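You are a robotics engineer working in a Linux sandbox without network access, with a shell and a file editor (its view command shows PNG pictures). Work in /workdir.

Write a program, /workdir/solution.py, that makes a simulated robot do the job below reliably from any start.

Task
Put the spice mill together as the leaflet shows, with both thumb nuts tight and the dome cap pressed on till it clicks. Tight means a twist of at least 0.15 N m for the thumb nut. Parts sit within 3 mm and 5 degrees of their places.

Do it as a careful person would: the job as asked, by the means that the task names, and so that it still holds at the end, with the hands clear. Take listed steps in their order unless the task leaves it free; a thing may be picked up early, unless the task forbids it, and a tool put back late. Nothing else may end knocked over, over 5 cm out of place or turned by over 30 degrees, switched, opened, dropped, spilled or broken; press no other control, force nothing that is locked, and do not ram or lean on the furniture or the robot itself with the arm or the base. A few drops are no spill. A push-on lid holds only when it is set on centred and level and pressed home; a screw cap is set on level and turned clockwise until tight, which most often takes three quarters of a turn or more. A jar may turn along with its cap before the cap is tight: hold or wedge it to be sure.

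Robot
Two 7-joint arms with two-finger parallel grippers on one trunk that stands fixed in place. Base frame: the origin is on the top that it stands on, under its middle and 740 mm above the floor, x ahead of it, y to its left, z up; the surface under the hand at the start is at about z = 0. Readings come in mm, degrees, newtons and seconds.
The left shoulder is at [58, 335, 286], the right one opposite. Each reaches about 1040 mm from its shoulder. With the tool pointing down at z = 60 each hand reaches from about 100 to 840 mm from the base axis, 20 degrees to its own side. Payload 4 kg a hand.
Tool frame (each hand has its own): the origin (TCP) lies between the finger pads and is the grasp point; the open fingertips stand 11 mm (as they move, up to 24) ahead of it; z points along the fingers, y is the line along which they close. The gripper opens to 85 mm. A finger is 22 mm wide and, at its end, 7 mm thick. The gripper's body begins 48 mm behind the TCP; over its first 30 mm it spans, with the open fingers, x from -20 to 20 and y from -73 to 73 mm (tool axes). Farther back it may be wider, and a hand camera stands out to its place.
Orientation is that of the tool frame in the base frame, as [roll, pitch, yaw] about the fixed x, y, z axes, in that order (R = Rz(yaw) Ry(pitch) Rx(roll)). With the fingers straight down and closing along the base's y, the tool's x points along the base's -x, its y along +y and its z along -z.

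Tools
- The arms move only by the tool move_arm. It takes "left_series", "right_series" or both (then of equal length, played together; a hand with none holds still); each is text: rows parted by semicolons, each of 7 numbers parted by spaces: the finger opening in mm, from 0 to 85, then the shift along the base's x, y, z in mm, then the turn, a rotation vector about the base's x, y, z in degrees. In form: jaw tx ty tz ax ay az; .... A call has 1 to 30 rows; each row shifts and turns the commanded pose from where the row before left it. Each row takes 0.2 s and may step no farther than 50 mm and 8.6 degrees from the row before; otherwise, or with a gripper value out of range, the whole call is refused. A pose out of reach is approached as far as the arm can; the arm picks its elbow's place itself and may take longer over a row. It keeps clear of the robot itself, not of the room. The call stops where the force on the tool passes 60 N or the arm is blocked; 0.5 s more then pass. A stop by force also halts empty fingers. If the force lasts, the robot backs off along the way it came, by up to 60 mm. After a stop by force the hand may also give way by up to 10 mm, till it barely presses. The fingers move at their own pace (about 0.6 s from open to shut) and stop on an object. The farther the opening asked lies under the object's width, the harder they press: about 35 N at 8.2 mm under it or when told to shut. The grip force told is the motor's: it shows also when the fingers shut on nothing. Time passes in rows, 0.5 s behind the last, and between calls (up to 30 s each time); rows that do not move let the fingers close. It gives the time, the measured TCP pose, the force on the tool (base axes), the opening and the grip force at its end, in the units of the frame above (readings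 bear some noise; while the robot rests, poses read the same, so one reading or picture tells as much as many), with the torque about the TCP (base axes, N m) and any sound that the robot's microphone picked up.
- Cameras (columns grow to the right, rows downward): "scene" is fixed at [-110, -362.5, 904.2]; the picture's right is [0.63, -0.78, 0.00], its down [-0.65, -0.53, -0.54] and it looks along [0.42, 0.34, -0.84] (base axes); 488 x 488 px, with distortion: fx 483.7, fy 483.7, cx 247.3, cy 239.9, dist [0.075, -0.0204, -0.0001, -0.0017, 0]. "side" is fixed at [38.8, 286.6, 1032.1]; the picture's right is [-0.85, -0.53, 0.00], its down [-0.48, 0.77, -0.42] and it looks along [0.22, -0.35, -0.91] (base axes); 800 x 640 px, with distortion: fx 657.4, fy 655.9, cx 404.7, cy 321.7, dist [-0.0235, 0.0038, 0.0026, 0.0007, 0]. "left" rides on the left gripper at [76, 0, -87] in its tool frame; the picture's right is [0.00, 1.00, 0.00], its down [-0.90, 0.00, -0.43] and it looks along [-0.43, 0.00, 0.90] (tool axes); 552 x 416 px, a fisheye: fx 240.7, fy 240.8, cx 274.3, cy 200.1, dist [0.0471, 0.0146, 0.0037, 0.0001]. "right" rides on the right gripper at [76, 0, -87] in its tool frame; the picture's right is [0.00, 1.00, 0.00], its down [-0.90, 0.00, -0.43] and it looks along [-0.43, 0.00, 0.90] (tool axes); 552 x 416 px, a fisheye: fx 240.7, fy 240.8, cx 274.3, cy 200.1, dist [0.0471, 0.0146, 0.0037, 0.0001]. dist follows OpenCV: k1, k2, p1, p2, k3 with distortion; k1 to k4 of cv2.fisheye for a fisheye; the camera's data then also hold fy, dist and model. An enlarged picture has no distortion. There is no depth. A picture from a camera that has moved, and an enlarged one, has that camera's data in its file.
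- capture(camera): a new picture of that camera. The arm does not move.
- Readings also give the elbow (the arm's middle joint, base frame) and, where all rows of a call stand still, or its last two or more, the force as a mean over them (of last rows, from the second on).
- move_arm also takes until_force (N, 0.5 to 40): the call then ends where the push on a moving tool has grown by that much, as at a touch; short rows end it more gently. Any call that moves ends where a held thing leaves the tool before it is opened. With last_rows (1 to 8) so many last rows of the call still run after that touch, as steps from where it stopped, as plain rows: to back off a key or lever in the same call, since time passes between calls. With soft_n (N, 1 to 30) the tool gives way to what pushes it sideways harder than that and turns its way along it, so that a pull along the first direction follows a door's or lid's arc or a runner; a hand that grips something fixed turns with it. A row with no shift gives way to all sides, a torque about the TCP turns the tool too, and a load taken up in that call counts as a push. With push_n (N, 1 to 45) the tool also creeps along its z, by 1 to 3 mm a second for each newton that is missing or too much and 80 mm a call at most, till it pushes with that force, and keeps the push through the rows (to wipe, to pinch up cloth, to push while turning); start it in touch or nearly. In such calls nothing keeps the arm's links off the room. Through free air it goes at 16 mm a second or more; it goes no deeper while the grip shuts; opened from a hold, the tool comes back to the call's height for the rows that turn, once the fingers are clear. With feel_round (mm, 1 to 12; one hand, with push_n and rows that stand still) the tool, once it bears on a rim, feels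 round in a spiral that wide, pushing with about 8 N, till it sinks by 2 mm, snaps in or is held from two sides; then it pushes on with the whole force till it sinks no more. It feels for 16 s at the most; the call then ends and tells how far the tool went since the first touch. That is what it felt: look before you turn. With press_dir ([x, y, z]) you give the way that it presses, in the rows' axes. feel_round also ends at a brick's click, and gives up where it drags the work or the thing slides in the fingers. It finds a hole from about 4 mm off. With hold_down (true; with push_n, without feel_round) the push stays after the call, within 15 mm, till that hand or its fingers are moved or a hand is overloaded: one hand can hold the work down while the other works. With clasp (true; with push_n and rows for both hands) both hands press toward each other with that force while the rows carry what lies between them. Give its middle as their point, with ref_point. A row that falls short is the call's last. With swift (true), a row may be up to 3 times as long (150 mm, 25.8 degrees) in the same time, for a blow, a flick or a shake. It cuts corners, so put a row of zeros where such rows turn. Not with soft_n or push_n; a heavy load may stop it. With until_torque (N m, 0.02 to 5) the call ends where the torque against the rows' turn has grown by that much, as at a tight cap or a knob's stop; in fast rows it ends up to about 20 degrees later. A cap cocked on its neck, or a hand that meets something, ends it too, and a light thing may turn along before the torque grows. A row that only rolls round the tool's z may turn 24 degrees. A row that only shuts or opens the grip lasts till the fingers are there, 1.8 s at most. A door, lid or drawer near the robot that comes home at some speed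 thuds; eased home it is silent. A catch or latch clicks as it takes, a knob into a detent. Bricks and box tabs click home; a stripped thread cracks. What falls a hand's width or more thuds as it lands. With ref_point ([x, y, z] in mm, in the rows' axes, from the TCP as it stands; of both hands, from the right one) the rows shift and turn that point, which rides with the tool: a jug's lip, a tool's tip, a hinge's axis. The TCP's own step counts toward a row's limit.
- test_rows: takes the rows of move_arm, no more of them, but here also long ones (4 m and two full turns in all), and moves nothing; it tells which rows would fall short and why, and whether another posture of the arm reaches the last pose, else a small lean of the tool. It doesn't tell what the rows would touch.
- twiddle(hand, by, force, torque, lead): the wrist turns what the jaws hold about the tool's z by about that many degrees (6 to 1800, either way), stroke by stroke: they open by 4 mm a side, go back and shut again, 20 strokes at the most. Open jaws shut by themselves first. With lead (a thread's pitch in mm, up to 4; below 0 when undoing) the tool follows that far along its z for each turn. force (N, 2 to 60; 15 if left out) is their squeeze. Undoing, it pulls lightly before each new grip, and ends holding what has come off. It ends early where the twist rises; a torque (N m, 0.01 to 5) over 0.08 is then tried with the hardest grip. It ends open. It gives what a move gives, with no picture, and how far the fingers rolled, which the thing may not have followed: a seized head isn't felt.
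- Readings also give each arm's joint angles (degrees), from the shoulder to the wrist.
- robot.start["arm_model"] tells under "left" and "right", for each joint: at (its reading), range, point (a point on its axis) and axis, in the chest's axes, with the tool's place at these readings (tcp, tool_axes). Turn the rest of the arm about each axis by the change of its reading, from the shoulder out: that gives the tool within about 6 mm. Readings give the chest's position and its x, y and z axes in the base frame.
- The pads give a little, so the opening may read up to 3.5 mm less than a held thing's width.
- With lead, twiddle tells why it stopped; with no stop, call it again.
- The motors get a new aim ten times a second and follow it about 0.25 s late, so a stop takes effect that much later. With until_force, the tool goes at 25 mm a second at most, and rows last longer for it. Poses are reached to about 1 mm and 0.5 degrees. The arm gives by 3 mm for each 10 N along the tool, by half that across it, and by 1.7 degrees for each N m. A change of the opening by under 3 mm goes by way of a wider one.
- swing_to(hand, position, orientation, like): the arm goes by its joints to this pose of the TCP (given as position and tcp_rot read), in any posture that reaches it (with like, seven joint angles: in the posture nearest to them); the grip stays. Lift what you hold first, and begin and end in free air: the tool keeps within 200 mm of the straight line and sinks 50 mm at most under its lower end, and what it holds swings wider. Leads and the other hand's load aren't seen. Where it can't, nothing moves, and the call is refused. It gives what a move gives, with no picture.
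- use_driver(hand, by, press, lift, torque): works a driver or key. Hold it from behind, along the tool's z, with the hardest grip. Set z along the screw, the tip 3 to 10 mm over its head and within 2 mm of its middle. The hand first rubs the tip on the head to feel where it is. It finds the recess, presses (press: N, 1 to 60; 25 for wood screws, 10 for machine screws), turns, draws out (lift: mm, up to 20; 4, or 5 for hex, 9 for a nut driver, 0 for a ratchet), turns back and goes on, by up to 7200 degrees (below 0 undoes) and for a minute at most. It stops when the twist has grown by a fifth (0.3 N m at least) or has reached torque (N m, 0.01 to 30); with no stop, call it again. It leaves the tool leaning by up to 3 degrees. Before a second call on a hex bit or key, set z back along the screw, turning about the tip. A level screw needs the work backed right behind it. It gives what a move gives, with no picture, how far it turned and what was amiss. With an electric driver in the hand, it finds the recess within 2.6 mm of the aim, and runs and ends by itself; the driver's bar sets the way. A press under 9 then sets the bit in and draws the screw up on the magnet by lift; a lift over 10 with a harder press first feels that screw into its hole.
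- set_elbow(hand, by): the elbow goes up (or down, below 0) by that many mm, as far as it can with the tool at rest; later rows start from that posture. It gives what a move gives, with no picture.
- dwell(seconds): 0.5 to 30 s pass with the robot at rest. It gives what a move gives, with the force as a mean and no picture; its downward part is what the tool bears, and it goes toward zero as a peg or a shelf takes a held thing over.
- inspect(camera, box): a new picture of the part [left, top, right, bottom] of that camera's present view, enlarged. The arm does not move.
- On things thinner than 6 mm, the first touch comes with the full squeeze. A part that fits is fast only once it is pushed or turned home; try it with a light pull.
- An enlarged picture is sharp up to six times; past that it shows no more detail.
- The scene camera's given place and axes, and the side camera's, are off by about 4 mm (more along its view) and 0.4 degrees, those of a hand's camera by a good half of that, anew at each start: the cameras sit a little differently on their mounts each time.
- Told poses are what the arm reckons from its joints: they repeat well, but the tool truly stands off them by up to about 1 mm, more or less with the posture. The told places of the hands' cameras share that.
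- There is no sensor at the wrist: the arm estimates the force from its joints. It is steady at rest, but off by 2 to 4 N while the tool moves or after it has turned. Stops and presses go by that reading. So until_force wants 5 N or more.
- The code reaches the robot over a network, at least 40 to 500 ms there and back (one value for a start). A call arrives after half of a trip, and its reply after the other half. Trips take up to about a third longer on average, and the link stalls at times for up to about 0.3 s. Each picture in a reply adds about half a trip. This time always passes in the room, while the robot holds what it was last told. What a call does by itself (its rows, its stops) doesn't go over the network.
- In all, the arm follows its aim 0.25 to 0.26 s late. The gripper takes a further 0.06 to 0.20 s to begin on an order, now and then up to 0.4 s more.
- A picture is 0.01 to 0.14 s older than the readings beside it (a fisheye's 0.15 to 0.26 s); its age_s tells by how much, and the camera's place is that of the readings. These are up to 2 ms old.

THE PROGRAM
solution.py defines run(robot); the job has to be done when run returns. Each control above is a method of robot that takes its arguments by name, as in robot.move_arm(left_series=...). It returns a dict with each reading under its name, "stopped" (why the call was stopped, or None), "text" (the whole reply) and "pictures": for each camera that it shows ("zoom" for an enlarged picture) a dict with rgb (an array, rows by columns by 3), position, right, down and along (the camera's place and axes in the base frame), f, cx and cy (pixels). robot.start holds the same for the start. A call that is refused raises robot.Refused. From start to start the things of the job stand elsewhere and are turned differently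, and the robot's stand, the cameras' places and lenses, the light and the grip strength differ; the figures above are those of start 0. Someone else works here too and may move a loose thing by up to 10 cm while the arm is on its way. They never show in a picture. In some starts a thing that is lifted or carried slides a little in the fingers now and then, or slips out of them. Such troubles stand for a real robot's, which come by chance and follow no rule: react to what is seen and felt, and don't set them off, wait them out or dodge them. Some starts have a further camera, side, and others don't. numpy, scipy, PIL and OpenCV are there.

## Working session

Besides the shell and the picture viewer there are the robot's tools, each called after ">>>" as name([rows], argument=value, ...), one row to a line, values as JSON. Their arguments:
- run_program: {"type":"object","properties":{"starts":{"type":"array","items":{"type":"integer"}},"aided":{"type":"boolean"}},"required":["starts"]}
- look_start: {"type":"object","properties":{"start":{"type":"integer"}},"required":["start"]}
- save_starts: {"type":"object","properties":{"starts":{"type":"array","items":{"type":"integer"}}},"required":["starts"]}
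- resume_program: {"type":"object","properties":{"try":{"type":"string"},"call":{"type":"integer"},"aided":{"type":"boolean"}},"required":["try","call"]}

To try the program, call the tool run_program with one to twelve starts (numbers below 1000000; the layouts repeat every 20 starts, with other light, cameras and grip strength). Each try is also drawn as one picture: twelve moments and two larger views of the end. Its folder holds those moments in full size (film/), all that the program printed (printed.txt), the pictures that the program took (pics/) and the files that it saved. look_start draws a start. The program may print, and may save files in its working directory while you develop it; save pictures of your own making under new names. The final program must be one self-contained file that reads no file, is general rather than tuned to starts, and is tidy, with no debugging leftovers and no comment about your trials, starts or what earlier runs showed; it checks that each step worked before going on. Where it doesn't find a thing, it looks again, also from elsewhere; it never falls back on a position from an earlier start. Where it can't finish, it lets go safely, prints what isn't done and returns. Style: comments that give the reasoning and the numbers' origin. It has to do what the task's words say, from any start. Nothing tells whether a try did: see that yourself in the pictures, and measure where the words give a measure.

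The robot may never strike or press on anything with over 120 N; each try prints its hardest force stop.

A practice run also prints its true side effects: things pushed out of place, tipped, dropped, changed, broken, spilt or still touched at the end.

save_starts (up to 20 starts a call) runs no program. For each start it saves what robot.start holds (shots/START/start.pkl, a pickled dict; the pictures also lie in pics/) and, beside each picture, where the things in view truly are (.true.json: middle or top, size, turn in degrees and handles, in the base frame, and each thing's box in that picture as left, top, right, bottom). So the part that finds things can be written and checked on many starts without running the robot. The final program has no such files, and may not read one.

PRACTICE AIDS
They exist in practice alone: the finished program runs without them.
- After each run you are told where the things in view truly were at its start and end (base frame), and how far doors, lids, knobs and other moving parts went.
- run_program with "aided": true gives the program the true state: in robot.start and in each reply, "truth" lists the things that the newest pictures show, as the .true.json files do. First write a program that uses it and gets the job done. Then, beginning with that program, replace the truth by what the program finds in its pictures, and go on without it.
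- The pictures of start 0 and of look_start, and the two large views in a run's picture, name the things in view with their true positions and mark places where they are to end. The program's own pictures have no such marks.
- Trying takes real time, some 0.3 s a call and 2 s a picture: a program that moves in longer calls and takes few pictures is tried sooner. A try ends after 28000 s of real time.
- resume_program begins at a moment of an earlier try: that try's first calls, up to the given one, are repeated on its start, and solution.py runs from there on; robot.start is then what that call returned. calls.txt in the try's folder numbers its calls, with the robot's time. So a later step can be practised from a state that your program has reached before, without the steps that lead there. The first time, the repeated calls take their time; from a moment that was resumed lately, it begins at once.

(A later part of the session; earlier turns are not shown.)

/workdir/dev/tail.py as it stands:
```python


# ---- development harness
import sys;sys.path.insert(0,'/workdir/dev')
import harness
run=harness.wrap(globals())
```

```bash
cd /workdir && ls && wc -l src/*.py && cat mk.sh && cat src/10_geom.py src/20_shapes.py
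```

```text
dev
lg.sh
lv.sh
lx.sh
mk.sh
mont.py
pics
runs
shots
solution.py
src
start0
   96 src/10_geom.py
  164 src/20_shapes.py
  128 src/30_parts.py
  244 src/40_view.py
  154 src/50_arm.py
  209 src/60_room.py
  175 src/70_survey.py
  139 src/80_plan.py
  164 src/85_hands.py
  287 src/90_job.py
 1760 total
#!/bin/sh
cd /workdir; if [ "$1" = final ]; then cat src/*.py > solution.py; else cat src/*.py dev/tail.py > solution.py; fi; python -c "import solution"
import collections
import functools
import itertools
import math
import operator

import cv2
import numpy as np
from scipy import ndimage
from scipy.spatial import ConvexHull
from scipy.spatial.distance import cdist
from scipy.spatial.transform import Rotation

# ----------------------------------------------------------------------------
# Poses. Lengths are in mm and angles in degrees; a pose is a 4 x 4 matrix.
# ----------------------------------------------------------------------------

X, Y, Z = np.eye(3)
norm = np.linalg.norm
first, second = operator.itemgetter(0), operator.itemgetter(1)


def unit(v):
    return v / (norm(v, axis=-1, keepdims=True) + 1e-12)


def wrap(angle, period=360.0):
    return (angle + period / 2) % period - period / 2


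def heading(v):
    return math.degrees(math.atan2(v[1], v[0]))


def angle_between(a, b):
    return math.degrees(math.acos(np.clip(unit(a) @ unit(b), -1, 1)))


def rotation(vector):
    return cv2.Rodrigues(np.radians(np.asarray(vector, float)))[0]


def rotation_vector(matrix):
    return Rotation.from_matrix(matrix[:3, :3]).as_rotvec(degrees=True)


def pose(position=(0, 0, 0), axes=np.eye(3)):
    T = np.eye(4)
    T[:3, :3], T[:3, 3] = axes[:3, :3], position
    return T


def shift(x=0.0, y=0.0, z=0.0):
    return pose((x, y, z))


def turn(x=0.0, y=0.0, z=0.0):
    return pose(axes=rotation((x, y, z)))


def turn_about(point, vector):
    return pose(point) @ turn(*vector) @ pose(-np.asarray(point, float))


def inverse(T):
    return pose(-T[:3, :3].T @ T[:3, 3], T[:3, :3].T)


def apply(T, points):
    return np.asarray(points) @ T[:3, :3].T + T[:3, 3]


def tilt_of(T):
    return angle_between(T[:3, 2], Z)


def is_upright(T):
    return tilt_of(T) < 1


def around(point, radius):
    return np.asarray(point) + radius * np.vstack([np.eye(3), -np.eye(3)])


def step_between(A, B):
    """Shift and turn, in base axes, that lead from pose A to pose B."""
    return B[:3, 3] - A[:3, 3], rotation_vector(B[:3, :3] @ A[:3, :3].T)


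def poses_between(A, B, mm, degrees):
    """Poses along the straight way from A (left out) to B, in steps of at most that size."""
    move, spin = step_between(A, B)
    n = max(1, math.ceil(norm(move) / mm), math.ceil(norm(spin) / degrees))
    return [pose(A[:3, 3] + move * k / n, rotation(spin * k / n) @ A[:3, :3]) for k in range(1, n + 1)]


# ----------------------------------------------------------------------------
# Shapes. One model of a thing serves for finding it and for keeping clear of it.
# ----------------------------------------------------------------------------

def line(a, b, spacing):
    """Rows of (point, tangent) along a straight edge."""
    a, b = np.asarray(a, float), np.asarray(b, float)
    n = max(1, round(norm(b - a) / spacing))
    along = (np.arange(n)[:, None] + 0.5) / n
    return np.hstack([a + along * (b - a), np.tile(unit(b - a), (n, 1))])


def arc(centre, radius, spacing, start=0.0, span=360.0):
    """Rows of (point, tangent) along a level arc."""
    n = max(1, round(span / 30), round(math.radians(span) * radius / spacing))
    a = np.radians(start + span * (np.arange(n) + 0.5) / n)
    c, s, zero = np.cos(a), np.sin(a), np.zeros(n)
    return np.hstack([centre + radius * np.c_[c, s, zero], np.c_[-s, c, zero]])


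def thinned(rows, most):
    return rows[np.linspace(0, len(rows) - 1, min(most, len(rows))).astype(int)]


def moved_edges(T, edges):
    return np.hstack([apply(T, edges[:, :3]), edges[:, 3:] @ T[:3, :3].T])


def lowest(shape, poses):
    """The height of a shape's lowest point, at one pose or at each of an array."""
    return (poses[..., 2, :3] @ shape.hull.T).min(-1) + poses[..., 2, 3]


class Lathe:
    """A body of revolution: (radius, height) pairs from the bottom up, about the z of `frame`."""

    def __init__(self, profile, stuff=None, frame=np.eye(4), smooth=()):
        self.r, self.z = np.array(profile, float).T
        self.stuff, self.frame, self.back, self.smooth = stuff, frame, inverse(frame), smooth

    def distance(self, points):
        p = apply(self.back, points)
        z = p[..., 2]
        side = np.hypot(p[..., 0], p[..., 1]) - np.interp(z, self.z, self.r)
        return np.maximum(side, np.maximum(self.z[0] - z, z - self.z[-1]))

    def edges(self, spacing):
        rims = [arc(z * Z, r, spacing) for k, (r, z) in enumerate(zip(self.r, self.z)) if k not in self.smooth]
        return moved_edges(self.frame, np.vstack(rims + [np.zeros((0, 6))]))

    def limbs(self, eye, spacing):
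        """The lines along which sight rays from `eye` graze the body."""
        e = apply(self.back, eye)
        lines = [np.zeros((0, 6))]
        for r0, z0, r1, z1 in zip(self.r, self.z, self.r[1:], self.z[1:]):
            if z1 - z0 < 1.2:
                continue
            cosine = (r0 + (r1 - r0) * (e[2] - z0) / (z1 - z0)) / (math.hypot(e[0], e[1]) + 1e-9)
            if abs(cosine) < 1:
                for sign in (-1, 1):
                    a = math.atan2(e[1], e[0]) + sign * math.acos(cosine)
                    out = np.array([math.cos(a), math.sin(a), 0])
                    lines.append(line(r0 * out + z0 * Z, r1 * out + z1 * Z, spacing))
        return moved_edges(self.frame, np.vstack(lines))

    def skin(self, spacing):
        section = np.c_[np.r_[0, self.r, 0], np.zeros(len(self.r) + 2), np.r_[self.z[0], self.z, self.z[-1]]]
        rings = np.vstack([line(a, b, spacing) for a, b in zip(section, section[1:])])
        return apply(self.frame, np.vstack([arc(z * Z, r, spacing)[:, :3] for r, z in rings[:, [0, 2]]]))


class Block:
    """A block given by its x, y and z ranges; its upright edges may be rounded."""

    def __init__(self, x, y, z, stuff=None, corner=0.0):
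        ranges = np.array([(-v, v) if np.isscalar(v) else sorted(v) for v in (x, y, z)], float)
        self.mid, self.half = ranges.mean(1), np.ptp(ranges, axis=1) / 2
        self.stuff, self.corner = stuff, corner
        self.signs = np.array([(1, 1, 0), (-1, 1, 0), (-1, -1, 0), (1, -1, 0)])
        self.hubs = self.mid + self.signs * (self.half - corner)

    def distance(self, points):
        d = np.abs(points - self.mid) - self.half
        dx, dy = d[..., 0] + self.corner, d[..., 1] + self.corner
        side = np.hypot(np.maximum(dx, 0), np.maximum(dy, 0)) + np.minimum(np.maximum(dx, dy), 0)
        return np.maximum(side - self.corner, d[..., 2])

    def girdle(self, height, spacing):
        pieces = []
        for k, out in enumerate((Y, -X, -Y, X)):
            offset = self.corner * out + height * Z
            pieces.append(line(self.hubs[k] + offset, self.hubs[(k + 1) % 4] + offset, spacing))
            if self.corner:
                pieces.append(arc(self.hubs[k] + height * Z, self.corner, spacing, 90 * k, 90))
        return np.vstack(pieces)

    def edges(self, spacing):
        return np.vstack([self.girdle(sign * self.half[2], spacing) for sign in (-1, 1)])

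    def limbs(self, eye, spacing):
        lines = [np.zeros((0, 6))]
        for hub, sign in zip(self.hubs, self.signs):
            across = unit(np.array([hub[1] - eye[1], eye[0] - hub[0], 0]))
            grazed = [out for out in (across, -across) if (out * sign >= 0).all()] if self.corner else [across]
            for out in grazed:
                foot = hub + self.corner * out
                lines.append(line(foot - self.half[2] * Z, foot + self.half[2] * Z, spacing))
        return np.vstack(lines)

    def skin(self, spacing):
        xs, ys, zs = (line(-h * X, h * X, spacing)[:, 0] for h in self.half)
        faces = self.mid + np.array(list(itertools.product(xs, ys, (-self.half[2], self.half[2]))))
        return np.vstack([faces] + [self.girdle(z, spacing)[:, :3] for z in zs])


class Shape:
    """Solids less cuts, with points sampled on its edges and on its skin."""

    def __init__(self, solids, cuts=(), spacing=1.0):
        self.solids, self.cuts, self.spacing = list(solids), list(cuts), spacing
        edges = np.vstack([body.edges(spacing) for body in self.solids + self.cuts])
        self.edges = edges[np.abs(self.distance(edges[:, :3])) < 0.2]
        skins = [(body.skin(2 * spacing), body.stuff) for body in self.solids + self.cuts]
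        skin = np.vstack([points for points, _ in skins])
        stuff = np.concatenate([[name or ""] * len(points) for points, name in skins])
        on_surface = np.abs(self.distance(skin)) < 0.05
        self.skin, self.stuff = skin[on_surface], stuff[on_surface]
        self.lumps = [points for points, _ in skins[:len(self.solids)]]
        points = np.vstack([self.edges[:, :3], self.skin])
        self.cloud = points[np.unique(points // 4, axis=0, return_index=True)[1]]
        self.hull = points[ConvexHull(points).vertices]
        self.low, self.high = points.min(0), points.max(0)
        self.centre = (self.low + self.high) / 2
        self.radius = norm(points - self.centre, axis=1).max()

    def distance(self, points):
        d = np.min([body.distance(points) for body in self.solids], axis=0)
        for cut in self.cuts:
            d = np.maximum(d, -cut.distance(points))
        return d

    def hides(self, points, eye, margin=-0.1):
        """Which points this shape hides from the eye (all in its own frame): walk along each sight ray."""
        ray = unit(eye - points)
        nearest = ((self.centre - points) * ray).sum(1)
        miss = norm(points + nearest[:, None] * ray - self.centre, axis=1)
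        half = np.sqrt(np.maximum((self.radius + 2) ** 2 - miss ** 2, 0))
        enter = np.maximum(nearest - half, 0.4)
        leave = np.minimum(nearest + half, norm(eye - points, axis=1) - 25)  # short of the camera's own housing
        hidden = leave > enter
        if hidden.any():
            walk = enter[hidden, None] + (leave - enter)[hidden, None] * np.linspace(0, 1, 36) ** 1.5
            probes = points[hidden, None] + walk[..., None] * ray[hidden, None]
            hidden[hidden] = self.distance(probes).min(1) < margin
        return hidden

    def outline(self, eye, most=900):
        """Rows of (point, tangent) of the edges that show from `eye`."""
        limbs = np.vstack([body.limbs(eye, self.spacing) for body in self.solids + self.cuts
                           if body in self.solids or isinstance(body, Block)])
        edges = thinned(np.vstack([self.edges, limbs[np.abs(self.distance(limbs[:, :3])) < 0.2]]), most)
        return edges[~self.hides(edges[:, :3], eye)]
```

```bash
cd /workdir && cat src/30_parts.py src/40_view.py
```

```text
# ----------------------------------------------------------------------------
# The mill's parts and the gripper. All sizes are measured on enlarged pictures.
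# Each part's origin is in its underside, on the axis by which it is fitted.
# ----------------------------------------------------------------------------

POST_X = 42.0


def bore(radius, bottom, top, x=0.0, y=0.0, stuff=None):
    return Lathe([(radius, bottom - 0.1), (radius, top + 0.1)], stuff, shift(x, y))


def tube(outer, inner, height, spacing):
    """A steel tube with 0.6 mm chamfers."""
    return Shape([Lathe([(outer - 0.6, 0), (outer, 0.6), (outer, height - 0.6), (outer - 0.6, height)], "steel")],
                 [Lathe([(inner + 0.6, -0.1), (inner, 0.6), (inner, height - 0.6), (inner + 0.6, height + 0.1)])],
                 spacing)


SHAPES = {
    "box": Shape(
        [Block(65, 56, (0, 8.5), "walnut", 2), Block(55, 46, (12, 52), "walnut"), Block(57, 48, (52, 59), "walnut", 5)]
        + [Lathe([(6, 59), (6, 104.7), (2.4, 104.7), (2.4, 123), (1.7, 124)], None, shift(x), smooth=[3])
           for x in (-POST_X, POST_X)],
        [Block(30, (-46.1, 34), (11, 46.3)), bore(22.6, 52.1, 59, stuff="walnut"), bore(3.5, 46, 52),
         bore(4, 46, 52, y=11.5), bore(4, 46, 52, y=-11.5)], 2.0),
    "drawer": Shape(  # its walls are 32 mm high but rounded, so their outline shows lower
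        [Block(27, (-25.5, 52.5), (0, 30.6), "beech", 1), Block(29, (-33.5, -25.5), (0, 35.4), "beech", 1),
         Lathe([(5, 0), (3.8, 7.5), (8, 11), (8, 17), (6, 19)], "brass", shift(0, -33.5, 18) @ turn(x=90), [4])],
        [Block(23, (-21.5, 48.5), (4, 30.7), "beech")], 2.0),
    "ring": tube(22, 14.5, 20, 1.2),
    "spindle": Shape(
        [Lathe([(2, 0), (3, 1), (3, 5), (13.5, 5), (13.5, 9), (7, 24)], "steel", smooth=[4]),
         Lathe([(4, 24), (4, 90), (3.7, 99), (2.2, 99), (2.2, 107), (1.3, 108)], smooth=[2, 4])],
        spacing=0.8),
    "hopper": Shape(
        [Lathe([(27, 0), (27, 13), (29, 22), (29, 45)], "brass", smooth=[1, 2])],
        [Lathe([(22.5, -0.1), (22.5, 44), (23.6, 45.1)], "brass")], 1.5),
    "bridge": Shape(
        [Block(52, 9, (0, 9), "black", 5)], [bore(4.4, 0, 9), bore(3, 0, 9, POST_X), bore(3, 0, 9, -POST_X)], 1.2),
    "nut": Shape(
        [Lathe([(7, 0), (7, 4), (11.8, 4), (11.8, 13.4), (11.2, 14)], "brass")],
        [Lathe([(2.4, -0.1), (2.4, 13.3), (3.2, 14.1)])], 0.7),
    "collar": tube(9, 4.4, 22, 0.6),
    "crank": Shape(
        [Block((-9, 71), 8, (0, 9), "black", 4),
         Lathe([(6, 9), (11, 23), (11.5, 32), (10, 36), (6.5, 38)], "walnut", shift(63.5), smooth=[1, 2])],
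        [Block(3.35, 3.35, (-0.1, 9.1))], 1.0),
    "cap": Shape(
        [Lathe([(9, 0), (9, 7.3), (8.6, 8), (8.6, 10.5), (4.5, 17)], "brass", smooth=[2])], [bore(2.4, 0, 8)], 0.6),
    "holder": Shape([Block(30, 30, (0, 16), "beech", 6)], [bore(3.4, 8, 16)], 1.5),
}

# The spindle counts as round until the crank has to go on its square.
SQUARE = Shape([Lathe([(4, 89), (4, 90)], smooth=[0]), Block(3, 3, (90, 99)),
                Lathe([(2.2, 99), (2.2, 107), (1.3, 108)], smooth=[1])], spacing=0.4)

# The ways in which a part can lie on the table, as turns from upright, nearest to upright first.
RESTS = {
    "box": [],
    "holder": [],
    "drawer": [(-90, 0, 0), (0, 90, 0), (0, -90, 0), (183, 0, 0)],
    "ring": [(90, 0, 0)],
    "spindle": [(96.5, 0, 0)],
    "hopper": [(90, 0, 0), (180, 0, 0)],
    "bridge": [(90, 0, 0)],
    "nut": [(90, 0, 0), (180, 0, 0)],
    "collar": [(90, 0, 0)],
    "crank": [(82, 0, 0), (-82, 0, 0)],
    "cap": [(90, 0, 0), (125, 0, 0), (180, 0, 0)],
}
# The least turn about its own z after which a part looks the same; 0 for round ones.
PERIOD = {"box": 360, "drawer": 360, "crank": 360, "bridge": 180, "holder": 90}
ALIKE_UPSIDE_DOWN = ("ring", "bridge", "collar")

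# The trunk with its leaning mast and the arms' columns; the leaflet, an A3 board leaning back over its foot.
TRUNK = Shape([Lathe([(47, 0), (47, 50), (36, 50), (36, 90)]), Block((-112, 72), 30, (90, 112)),
               Lathe([(19, 0), (19, 350)], None, shift(z=112) @ turn(y=-14))], spacing=5)
COLUMN = Shape([Lathe([(48, 0), (48, 330)])], spacing=7)
LEAFLET = [(Shape([Block((0, 193), 210, (0, 3))], spacing=8), np.eye(4)),
           (Shape([Block((0, 297), 210, (-3, 0))], spacing=6), shift(z=3) @ turn(y=-62))]


def resting(name, lean=(0, 0, 0)):
    """The pose of a part that lies on the table, turned by `lean`, with its middle over the origin."""
    points = apply(turn(*lean), SHAPES[name].hull)
    middle = apply(turn(*lean), SHAPES[name].centre)
    return shift(-middle[0], -middle[1], -points[:, 2].min()) @ turn(*lean)


def ways_to_lie(name, lean, spot, step=10):
    """The poses of a part that lies at a spot, turned every way that makes a difference."""
    period = PERIOD.get(name, step) if lean[0] % 180 == lean[1] == 0 else 360
    return [pose(spot) @ turn(z=yaw) @ resting(name, lean) for yaw in range(0, period, step)]


def play(name, T):
    """How far a lying part's pose may be off in each of its six freedoms; a fallen one may lean on something."""
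    return [9, 9, 0, 0, 0, 9 * (name in PERIOD)] if is_upright(T) else [9, 9, 1.5, 4, 4, 9]


def fingertip(opening):
    """How far the fingertips stand ahead of the TCP: they swing on 57 mm links, from 11 (open) to 24 (shut)."""
    return 24.3 - 57 * (1 - math.sqrt(1 - ((opening / 2 - 5.7) / 57) ** 2))


@functools.cache
def hand_shape(opening):
    """The gripper, its camera and the arm's last link, in the tool frame."""
    tip, half = fingertip(opening), opening / 2
    solids = [Block(25, 42, (-105, -48)), Block((-52, -25), 17, (-118, -80)), Block((35, 100), 14, (-143, -80)),
              Block((35, 80), 46, (-170, -143)), Lathe([(50, -350), (46, -143), (38, -143), (38, -100)])]
    for side in (1, -1):
        solids += [Block(x, (side * half, side * y), z) for x, y, z in (
            (11, half + 7.5, (tip - 37.5, tip)), (8, half + 13.5, (tip - 45, tip - 6.5)),
            (20, half + 33, (tip - 60, tip - 37.5)), (20, max(half + 33, 64), (-100, tip - 56)))]
    return Shape(solids, spacing=5)


def pad_strips(y, z):
    """The light strips that the finger pads show to the hand's camera."""
    return Shape([Block((10.99, 11), side * np.array(y), z) for side in (1, -1)], spacing=0.7)


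OPEN = 85
PAD_STRIPS = {0: pad_strips((0.92, 5.65), (-13.0, 20.75)), OPEN: pad_strips((44.24, 49.37), (-26.0, 7.85))}


# ----------------------------------------------------------------------------
# Pictures, and fitting shapes to them.
# ----------------------------------------------------------------------------

# Mean and spread of each material's tone (see View) less the table's, over parts in many pictures.
TONES = {
    "table": ((-0.1, 0, 0), (0.3, 0.035, 0.04)),
    "beech": ((-0.4, 0.14, -0.08), (0.4, 0.05, 0.06)),
    "black": ((-0.85, -0.14, 0.21), (0.35, 0.07, 0.08)),
    "brass": ((-0.4, 0.15, -0.38), (0.5, 0.09, 0.13)),
    "steel": ((-0.4, -0.06, 0.12), (0.5, 0.08, 0.11)),
    "walnut": ((-0.65, 0.31, 0.04), (0.4, 0.1, 0.06)),
}


def camera_pose(picture):
    axes = np.array([picture["right"], picture["down"], picture["along"]], float).T
    return pose(picture["position"], Rotation.from_matrix(axes).as_matrix())


def project(lens, camera, points):
    """Pixels of points, for the pinhole, radial and fisheye lens models."""
    x, y, z = np.moveaxis(apply(inverse(camera), points), -1, 0)
    if lens.get("model") == "fisheye":
        r = np.hypot(x, y) + 1e-9
        t = np.arctan2(r, z)
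        gain = t * np.polyval([*lens["dist"][::-1], 1], t * t) / r
        u, v = x * gain, y * gain
    else:
        u, v = x / np.maximum(z, 1), y / np.maximum(z, 1)
        if lens.get("model") == "radial":
            k1, k2, p1, p2, k3 = lens["dist"]
            r2 = np.minimum(u * u + v * v, 2)
            gain = np.polyval([k3, k2, k1, 1], r2)
            u, v = (u * gain + 2 * p1 * u * v + p2 * (r2 + 2 * u * u),
                    v * gain + 2 * p2 * u * v + p1 * (r2 + 2 * v * v))
    return np.stack([lens["f"] * u + lens["cx"], lens.get("fy", lens["f"]) * v + lens["cy"]], -1)


def sample(image, pixels):
    """Values of an image at an array of rows by columns of pixels."""
    pixels = np.clip(pixels, -1e4, 1e4).astype(np.float32)
    return cv2.remap(image, pixels[..., 0], pixels[..., 1], cv2.INTER_LINEAR, borderMode=cv2.BORDER_REPLICATE)


def doubled(normals):
    """Directions with their angles doubled, so that opposite ones agree."""
    nx, ny = normals.T
    return np.c_[nx * nx - ny * ny, 2 * nx * ny]


class View:
    """A picture with its camera, and the known bodies (shape, pose) that stand in its way."""

    def __init__(self, picture, camera=None, screens=(), table_tone=None):
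        self.lens, self.rgb, self.screens = picture, np.asarray(picture["rgb"]), list(screens)
        self.table_tone = table_tone
        self.camera = camera_pose(picture) if camera is None else camera
        self.size = np.array(self.rgb.shape[1::-1])
        # Logarithms make contrasts independent of the light; the offset keeps the grain of black parts down.
        r, g, b = np.moveaxis(np.log(self.rgb.astype(np.float32) + 12), -1, 0)
        self.tone = np.dstack([(r + g + b) / 3, 1.5 * (r - g), b - g])
        self.blurred, self.likeness, self.grain = map(functools.cache, (self.blurred, self.likeness, self.grain))

    @property
    def eye(self):
        return self.camera[:3, 3]

    def project(self, points):
        return project(self.lens, self.camera, points)

    def shows(self, pixels, border=3):
        return ((pixels >= border) & (pixels < self.size - border)).all(-1)

    def slope(self, point, directions):
        """Pixels per mm as the point moves along each of the directions (one column each)."""
        return (self.project(point + np.asarray(directions)) - self.project(point)).T

    def scale(self, point):
        """Pixels per mm across the line of sight."""
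        return np.linalg.svd(self.slope(point, np.eye(3)), compute_uv=False)[1]

    def blurred(self, sigma):
        return cv2.GaussianBlur(self.tone, (0, 0), sigma)

    def likeness(self, stuff):
        """For each pixel, the chance that it shows this material and not the table or anything else."""
        def density(name):
            mean, spread = np.float32(TONES[name])
            return np.exp(-0.5 * (((self.blurred(1.2) - self.table_tone - mean) / spread) ** 2).sum(-1))
        own = density(stuff)
        return own / (own + 0.02 + (0 if stuff == "table" else 3 * density("table")))

    def grain(self, sigma):
        """Cosine and sine of twice the direction across the edge at each pixel; near zero where there is none."""
        dx, dy = (cv2.Sobel(self.blurred(sigma), -1, *order, scale=2.5 * sigma / 8) for order in ((1, 0), (0, 1)))
        field = np.dstack([(dx * dx - dy * dy).sum(-1), (2 * dx * dy).sum(-1)])
        return field / (norm(field, axis=-1, keepdims=True) + 0.15 ** 2)

    def covered(self):
        """The pixels that the known bodies cover, with a fringe for their shadows."""
        mask = np.zeros(self.rgb.shape[:2], np.uint8)
        for shape, T in self.screens:
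            for lump in shape.lumps:
                points = apply(T, lump)
                ahead = points[apply(inverse(self.camera), points)[:, 2] > 20]
                if len(ahead):
                    cv2.fillConvexPoly(mask, cv2.convexHull(self.project(ahead).round().astype(np.int32)), 1)
        return cv2.dilate(mask, np.ones((7, 7))) > 0

    def screened(self, points):
        hidden = np.zeros(len(points), bool)
        for shape, T in self.screens:
            back = inverse(T)
            hidden |= shape.hides(apply(back, points), apply(back, self.eye), margin=0.2)
        return hidden

    def outline(self, shape, T, most=900):
        """The shape's edges that this picture shows, in the shape's own frame."""
        edges = shape.outline(apply(inverse(T), self.eye), most)
        points = apply(T, edges[:, :3])
        return edges[self.shows(self.project(points)) & ~self.screened(points)]

    def faces(self, shape, T, most):
        """Points of the shape's skin that face this camera, in the base frame, and their materials."""
        some = thinned(np.flatnonzero(shape.stuff != ""), most)
        some = some[~shape.hides(shape.skin[some], apply(inverse(T), self.eye))]
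        return apply(T, shape.skin[some]), shape.stuff[some]

    def colour_match(self, pixels, stuffs):
        """For each row of pixels, how well they show the materials that they should."""
        return sum(sample(self.likeness(stuff), pixels[:, stuffs == stuff]).sum(1)
                   for stuff in set(stuffs)) / max(len(stuffs), 1) + np.zeros(len(pixels))

    def trace(self, edges):
        """Pixels and unit normals of edges given in the base frame."""
        pixels = self.project(edges[:, :3])
        along = unit(self.project(edges[:, :3] + 0.05 * edges[:, 3:]) - pixels)
        return pixels, np.c_[-along[:, 1], along[:, 0]]

    def nearest_edges(self, pixels, normals, reach):
        """Offset along each normal to the likeliest edge within `reach` pixels, and its sureness (0 to 1)."""
        sigma = min(3, max(1, round(reach / 5)))
        offsets = np.arange(-math.ceil(2 * reach) - 3, math.ceil(2 * reach) + 4) / 2
        profile = sample(self.blurred(sigma), pixels[:, None] + offsets[:, None] * normals[:, None])
        # Times 2.5 sigma, the gradient's peak is the height of the step that made it.
        step = norm(profile[:, 4:] - profile[:, :-4], axis=2) / 2 * 2.5 * math.hypot(sigma, 1)
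        before, here, after, offsets = step[:, :-2], step[:, 1:-1], step[:, 2:], offsets[3:-3]
        sure = np.clip((here - 0.05) / 0.12, 0, 1) * ((here >= before) & (here > after))
        best = np.arange(len(pixels)), np.argmax(sure * here ** 0.25 * np.exp(-(offsets / reach) ** 2), axis=1)
        bend = np.minimum(before[best] - 2 * here[best] + after[best], -1e-6)
        return offsets[best[1]] + np.clip(0.25 * (before[best] - after[best]) / bend, -0.25, 0.25), sure[best]


def fit(sights, T, frame, spread, reach):
    """Refine a pose by laying shapes' outlines on the edges in pictures; `sights` holds (view, shape) pairs.

    The pose may shift along and turn about the axes of `frame` by about `spread` (three mm, three degrees).
    Edges are sought `reach` mm away at first, then ever nearer. Also gives the share of the outline that was found.
    """
    def moved(x):
        return frame @ shift(*x[:3]) @ turn(*x[3:]) @ inverse(frame) @ T

    x, stiffness = np.zeros(6), np.diag(1 / np.maximum(spread, 1e-3) ** 2)
    scales = [view.scale(apply(T, shape.centre)) for view, shape in sights]
    for stage, share in enumerate((1, 0.7, 0.5, 0.3, 0.15, 0, 0)):
        if stage % 3 == 0:
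            outlines = [view.outline(shape, moved(x)) for view, shape in sights]
        rows = []
        for (view, _), edges, scale in zip(sights, outlines, scales):
            if len(edges) < 12:
                return T, 0.0
            near = max(reach * share, 0.6, 3 / scale)
            pixels, normals = view.trace(moved_edges(moved(x), edges))
            offsets, sure = view.nearest_edges(pixels, normals, near * scale)
            slopes = [((view.project(apply(moved(x + dx), edges[:, :3])) - pixels) * normals).sum(1) / scale / 0.01
                      for dx in 0.01 * np.eye(6)]
            rows.append(np.c_[offsets / scale, sure, np.full(len(sure), near), np.transpose(slopes)])
        rows = np.vstack(rows)
        (offsets, sure, near), slopes, step = rows[:, :3].T, rows[:, 3:], np.zeros(6)
        for _ in range(5):
            agree = sure / (1 + ((offsets - slopes @ step) / (0.6 * near)) ** 2) ** 2
            # Errors along an outline hang together, so all of it counts as 20 independent points.
            weighted = slopes.T * agree * 20 / len(rows) / (0.3 * near) ** 2
            step = np.linalg.solve(weighted @ slopes + stiffness, weighted @ offsets - stiffness @ x)
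        x = x + step
    return moved(x), float(np.mean(sure * (np.abs(offsets) < 0.7 * near)))


def search(view, shape, poses, reach):
    """Slide each pose over the level by up to `reach` mm; the best matches of edges and colour, best first."""
    breadth = norm((apply(poses[0], shape.hull) - apply(poses[0], shape.centre))[:, :2], axis=1).max()
    blur = max(0.7, breadth / 20, reach / 100)
    steps = np.arange(-reach, reach + 1, 1.4 * blur)
    grid = np.float32(list(itertools.product(steps, steps)))
    grain = view.grain(round(max(1.0, blur * view.scale(apply(poses[0], shape.centre))), 1))

    def slid(points, slides):
        pixels = view.project(points)
        slopes = np.float32([view.project(points + axis) - pixels for axis in (X, Y)])
        return np.float32(pixels) + np.tensordot(slides, slopes, 1)

    def scores(edges, points, stuffs, slides):
        field = sample(grain, slid(edges[:, :3], slides)).reshape(len(slides), -1)
        return (field @ np.float32(doubled(view.trace(edges)[1])).ravel() / len(edges)
                + 0.4 * view.colour_match(slid(points, slides), stuffs))

    matches = []
    for T in poses:
        points, stuffs = view.faces(shape, T, 80)
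        edges = moved_edges(T, shape.outline(apply(inverse(T), view.eye), 160))
        slides = grid[np.argsort(-scores(thinned(edges, 24), thinned(points, 10), thinned(stuffs, 10), grid))[:400]]
        score = scores(edges, points, stuffs, slides)
        for _ in range(3):
            best = slides[score.argmax()]
            matches.append((score.max(), shift(*best) @ T))
            score[norm(slides - best, axis=1) < 5 * blur] = -np.inf
    return sorted((match for match in matches if match[0] > -np.inf), key=first, reverse=True)


def likelihood(view, shape, T):
    """How surely the picture shows the shape at that pose: fine edges in place, and the right colours."""
    edges = moved_edges(T, view.outline(shape, T, 400))
    points, stuffs = view.faces(shape, T, 200)
    seen = view.shows(view.project(points)) & ~view.screened(points)
    if len(edges) < 30 or seen.mean() < (0.15 if shape is SHAPES["box"] else 0.4):
        return 0.0
    pixels, normals = view.trace(edges)
    blur = view.scale(apply(T, shape.centre)) * (0.3 + shape.radius / 150)
    edge_match = (sample(view.grain(round(max(1.2, blur), 1)), pixels[None])[0] * doubled(normals)).sum(1).mean()
    colour_match = view.colour_match(view.project(points[seen])[None], stuffs[seen])[0]
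    # Small shapes match by chance more easily than large ones.
    return edge_match * math.sqrt(colour_match) + 0.1 * math.log(shape.radius / 15)


def recognise(view, name, poses, reach):
    """The likelihood and the pose of a part that lies within `reach` mm of one of the poses."""
    shape, found = SHAPES[name], []
    for _, T in search(view, shape, poses, reach)[:3]:
        T, _ = fit([(view, shape)], T, pose(apply(T, shape.centre)), play(name, T), 1 + shape.radius / 12)
        found.append((likelihood(view, shape, T) + 0.1 * is_upright(T), T))
    return max(found, key=first)
```

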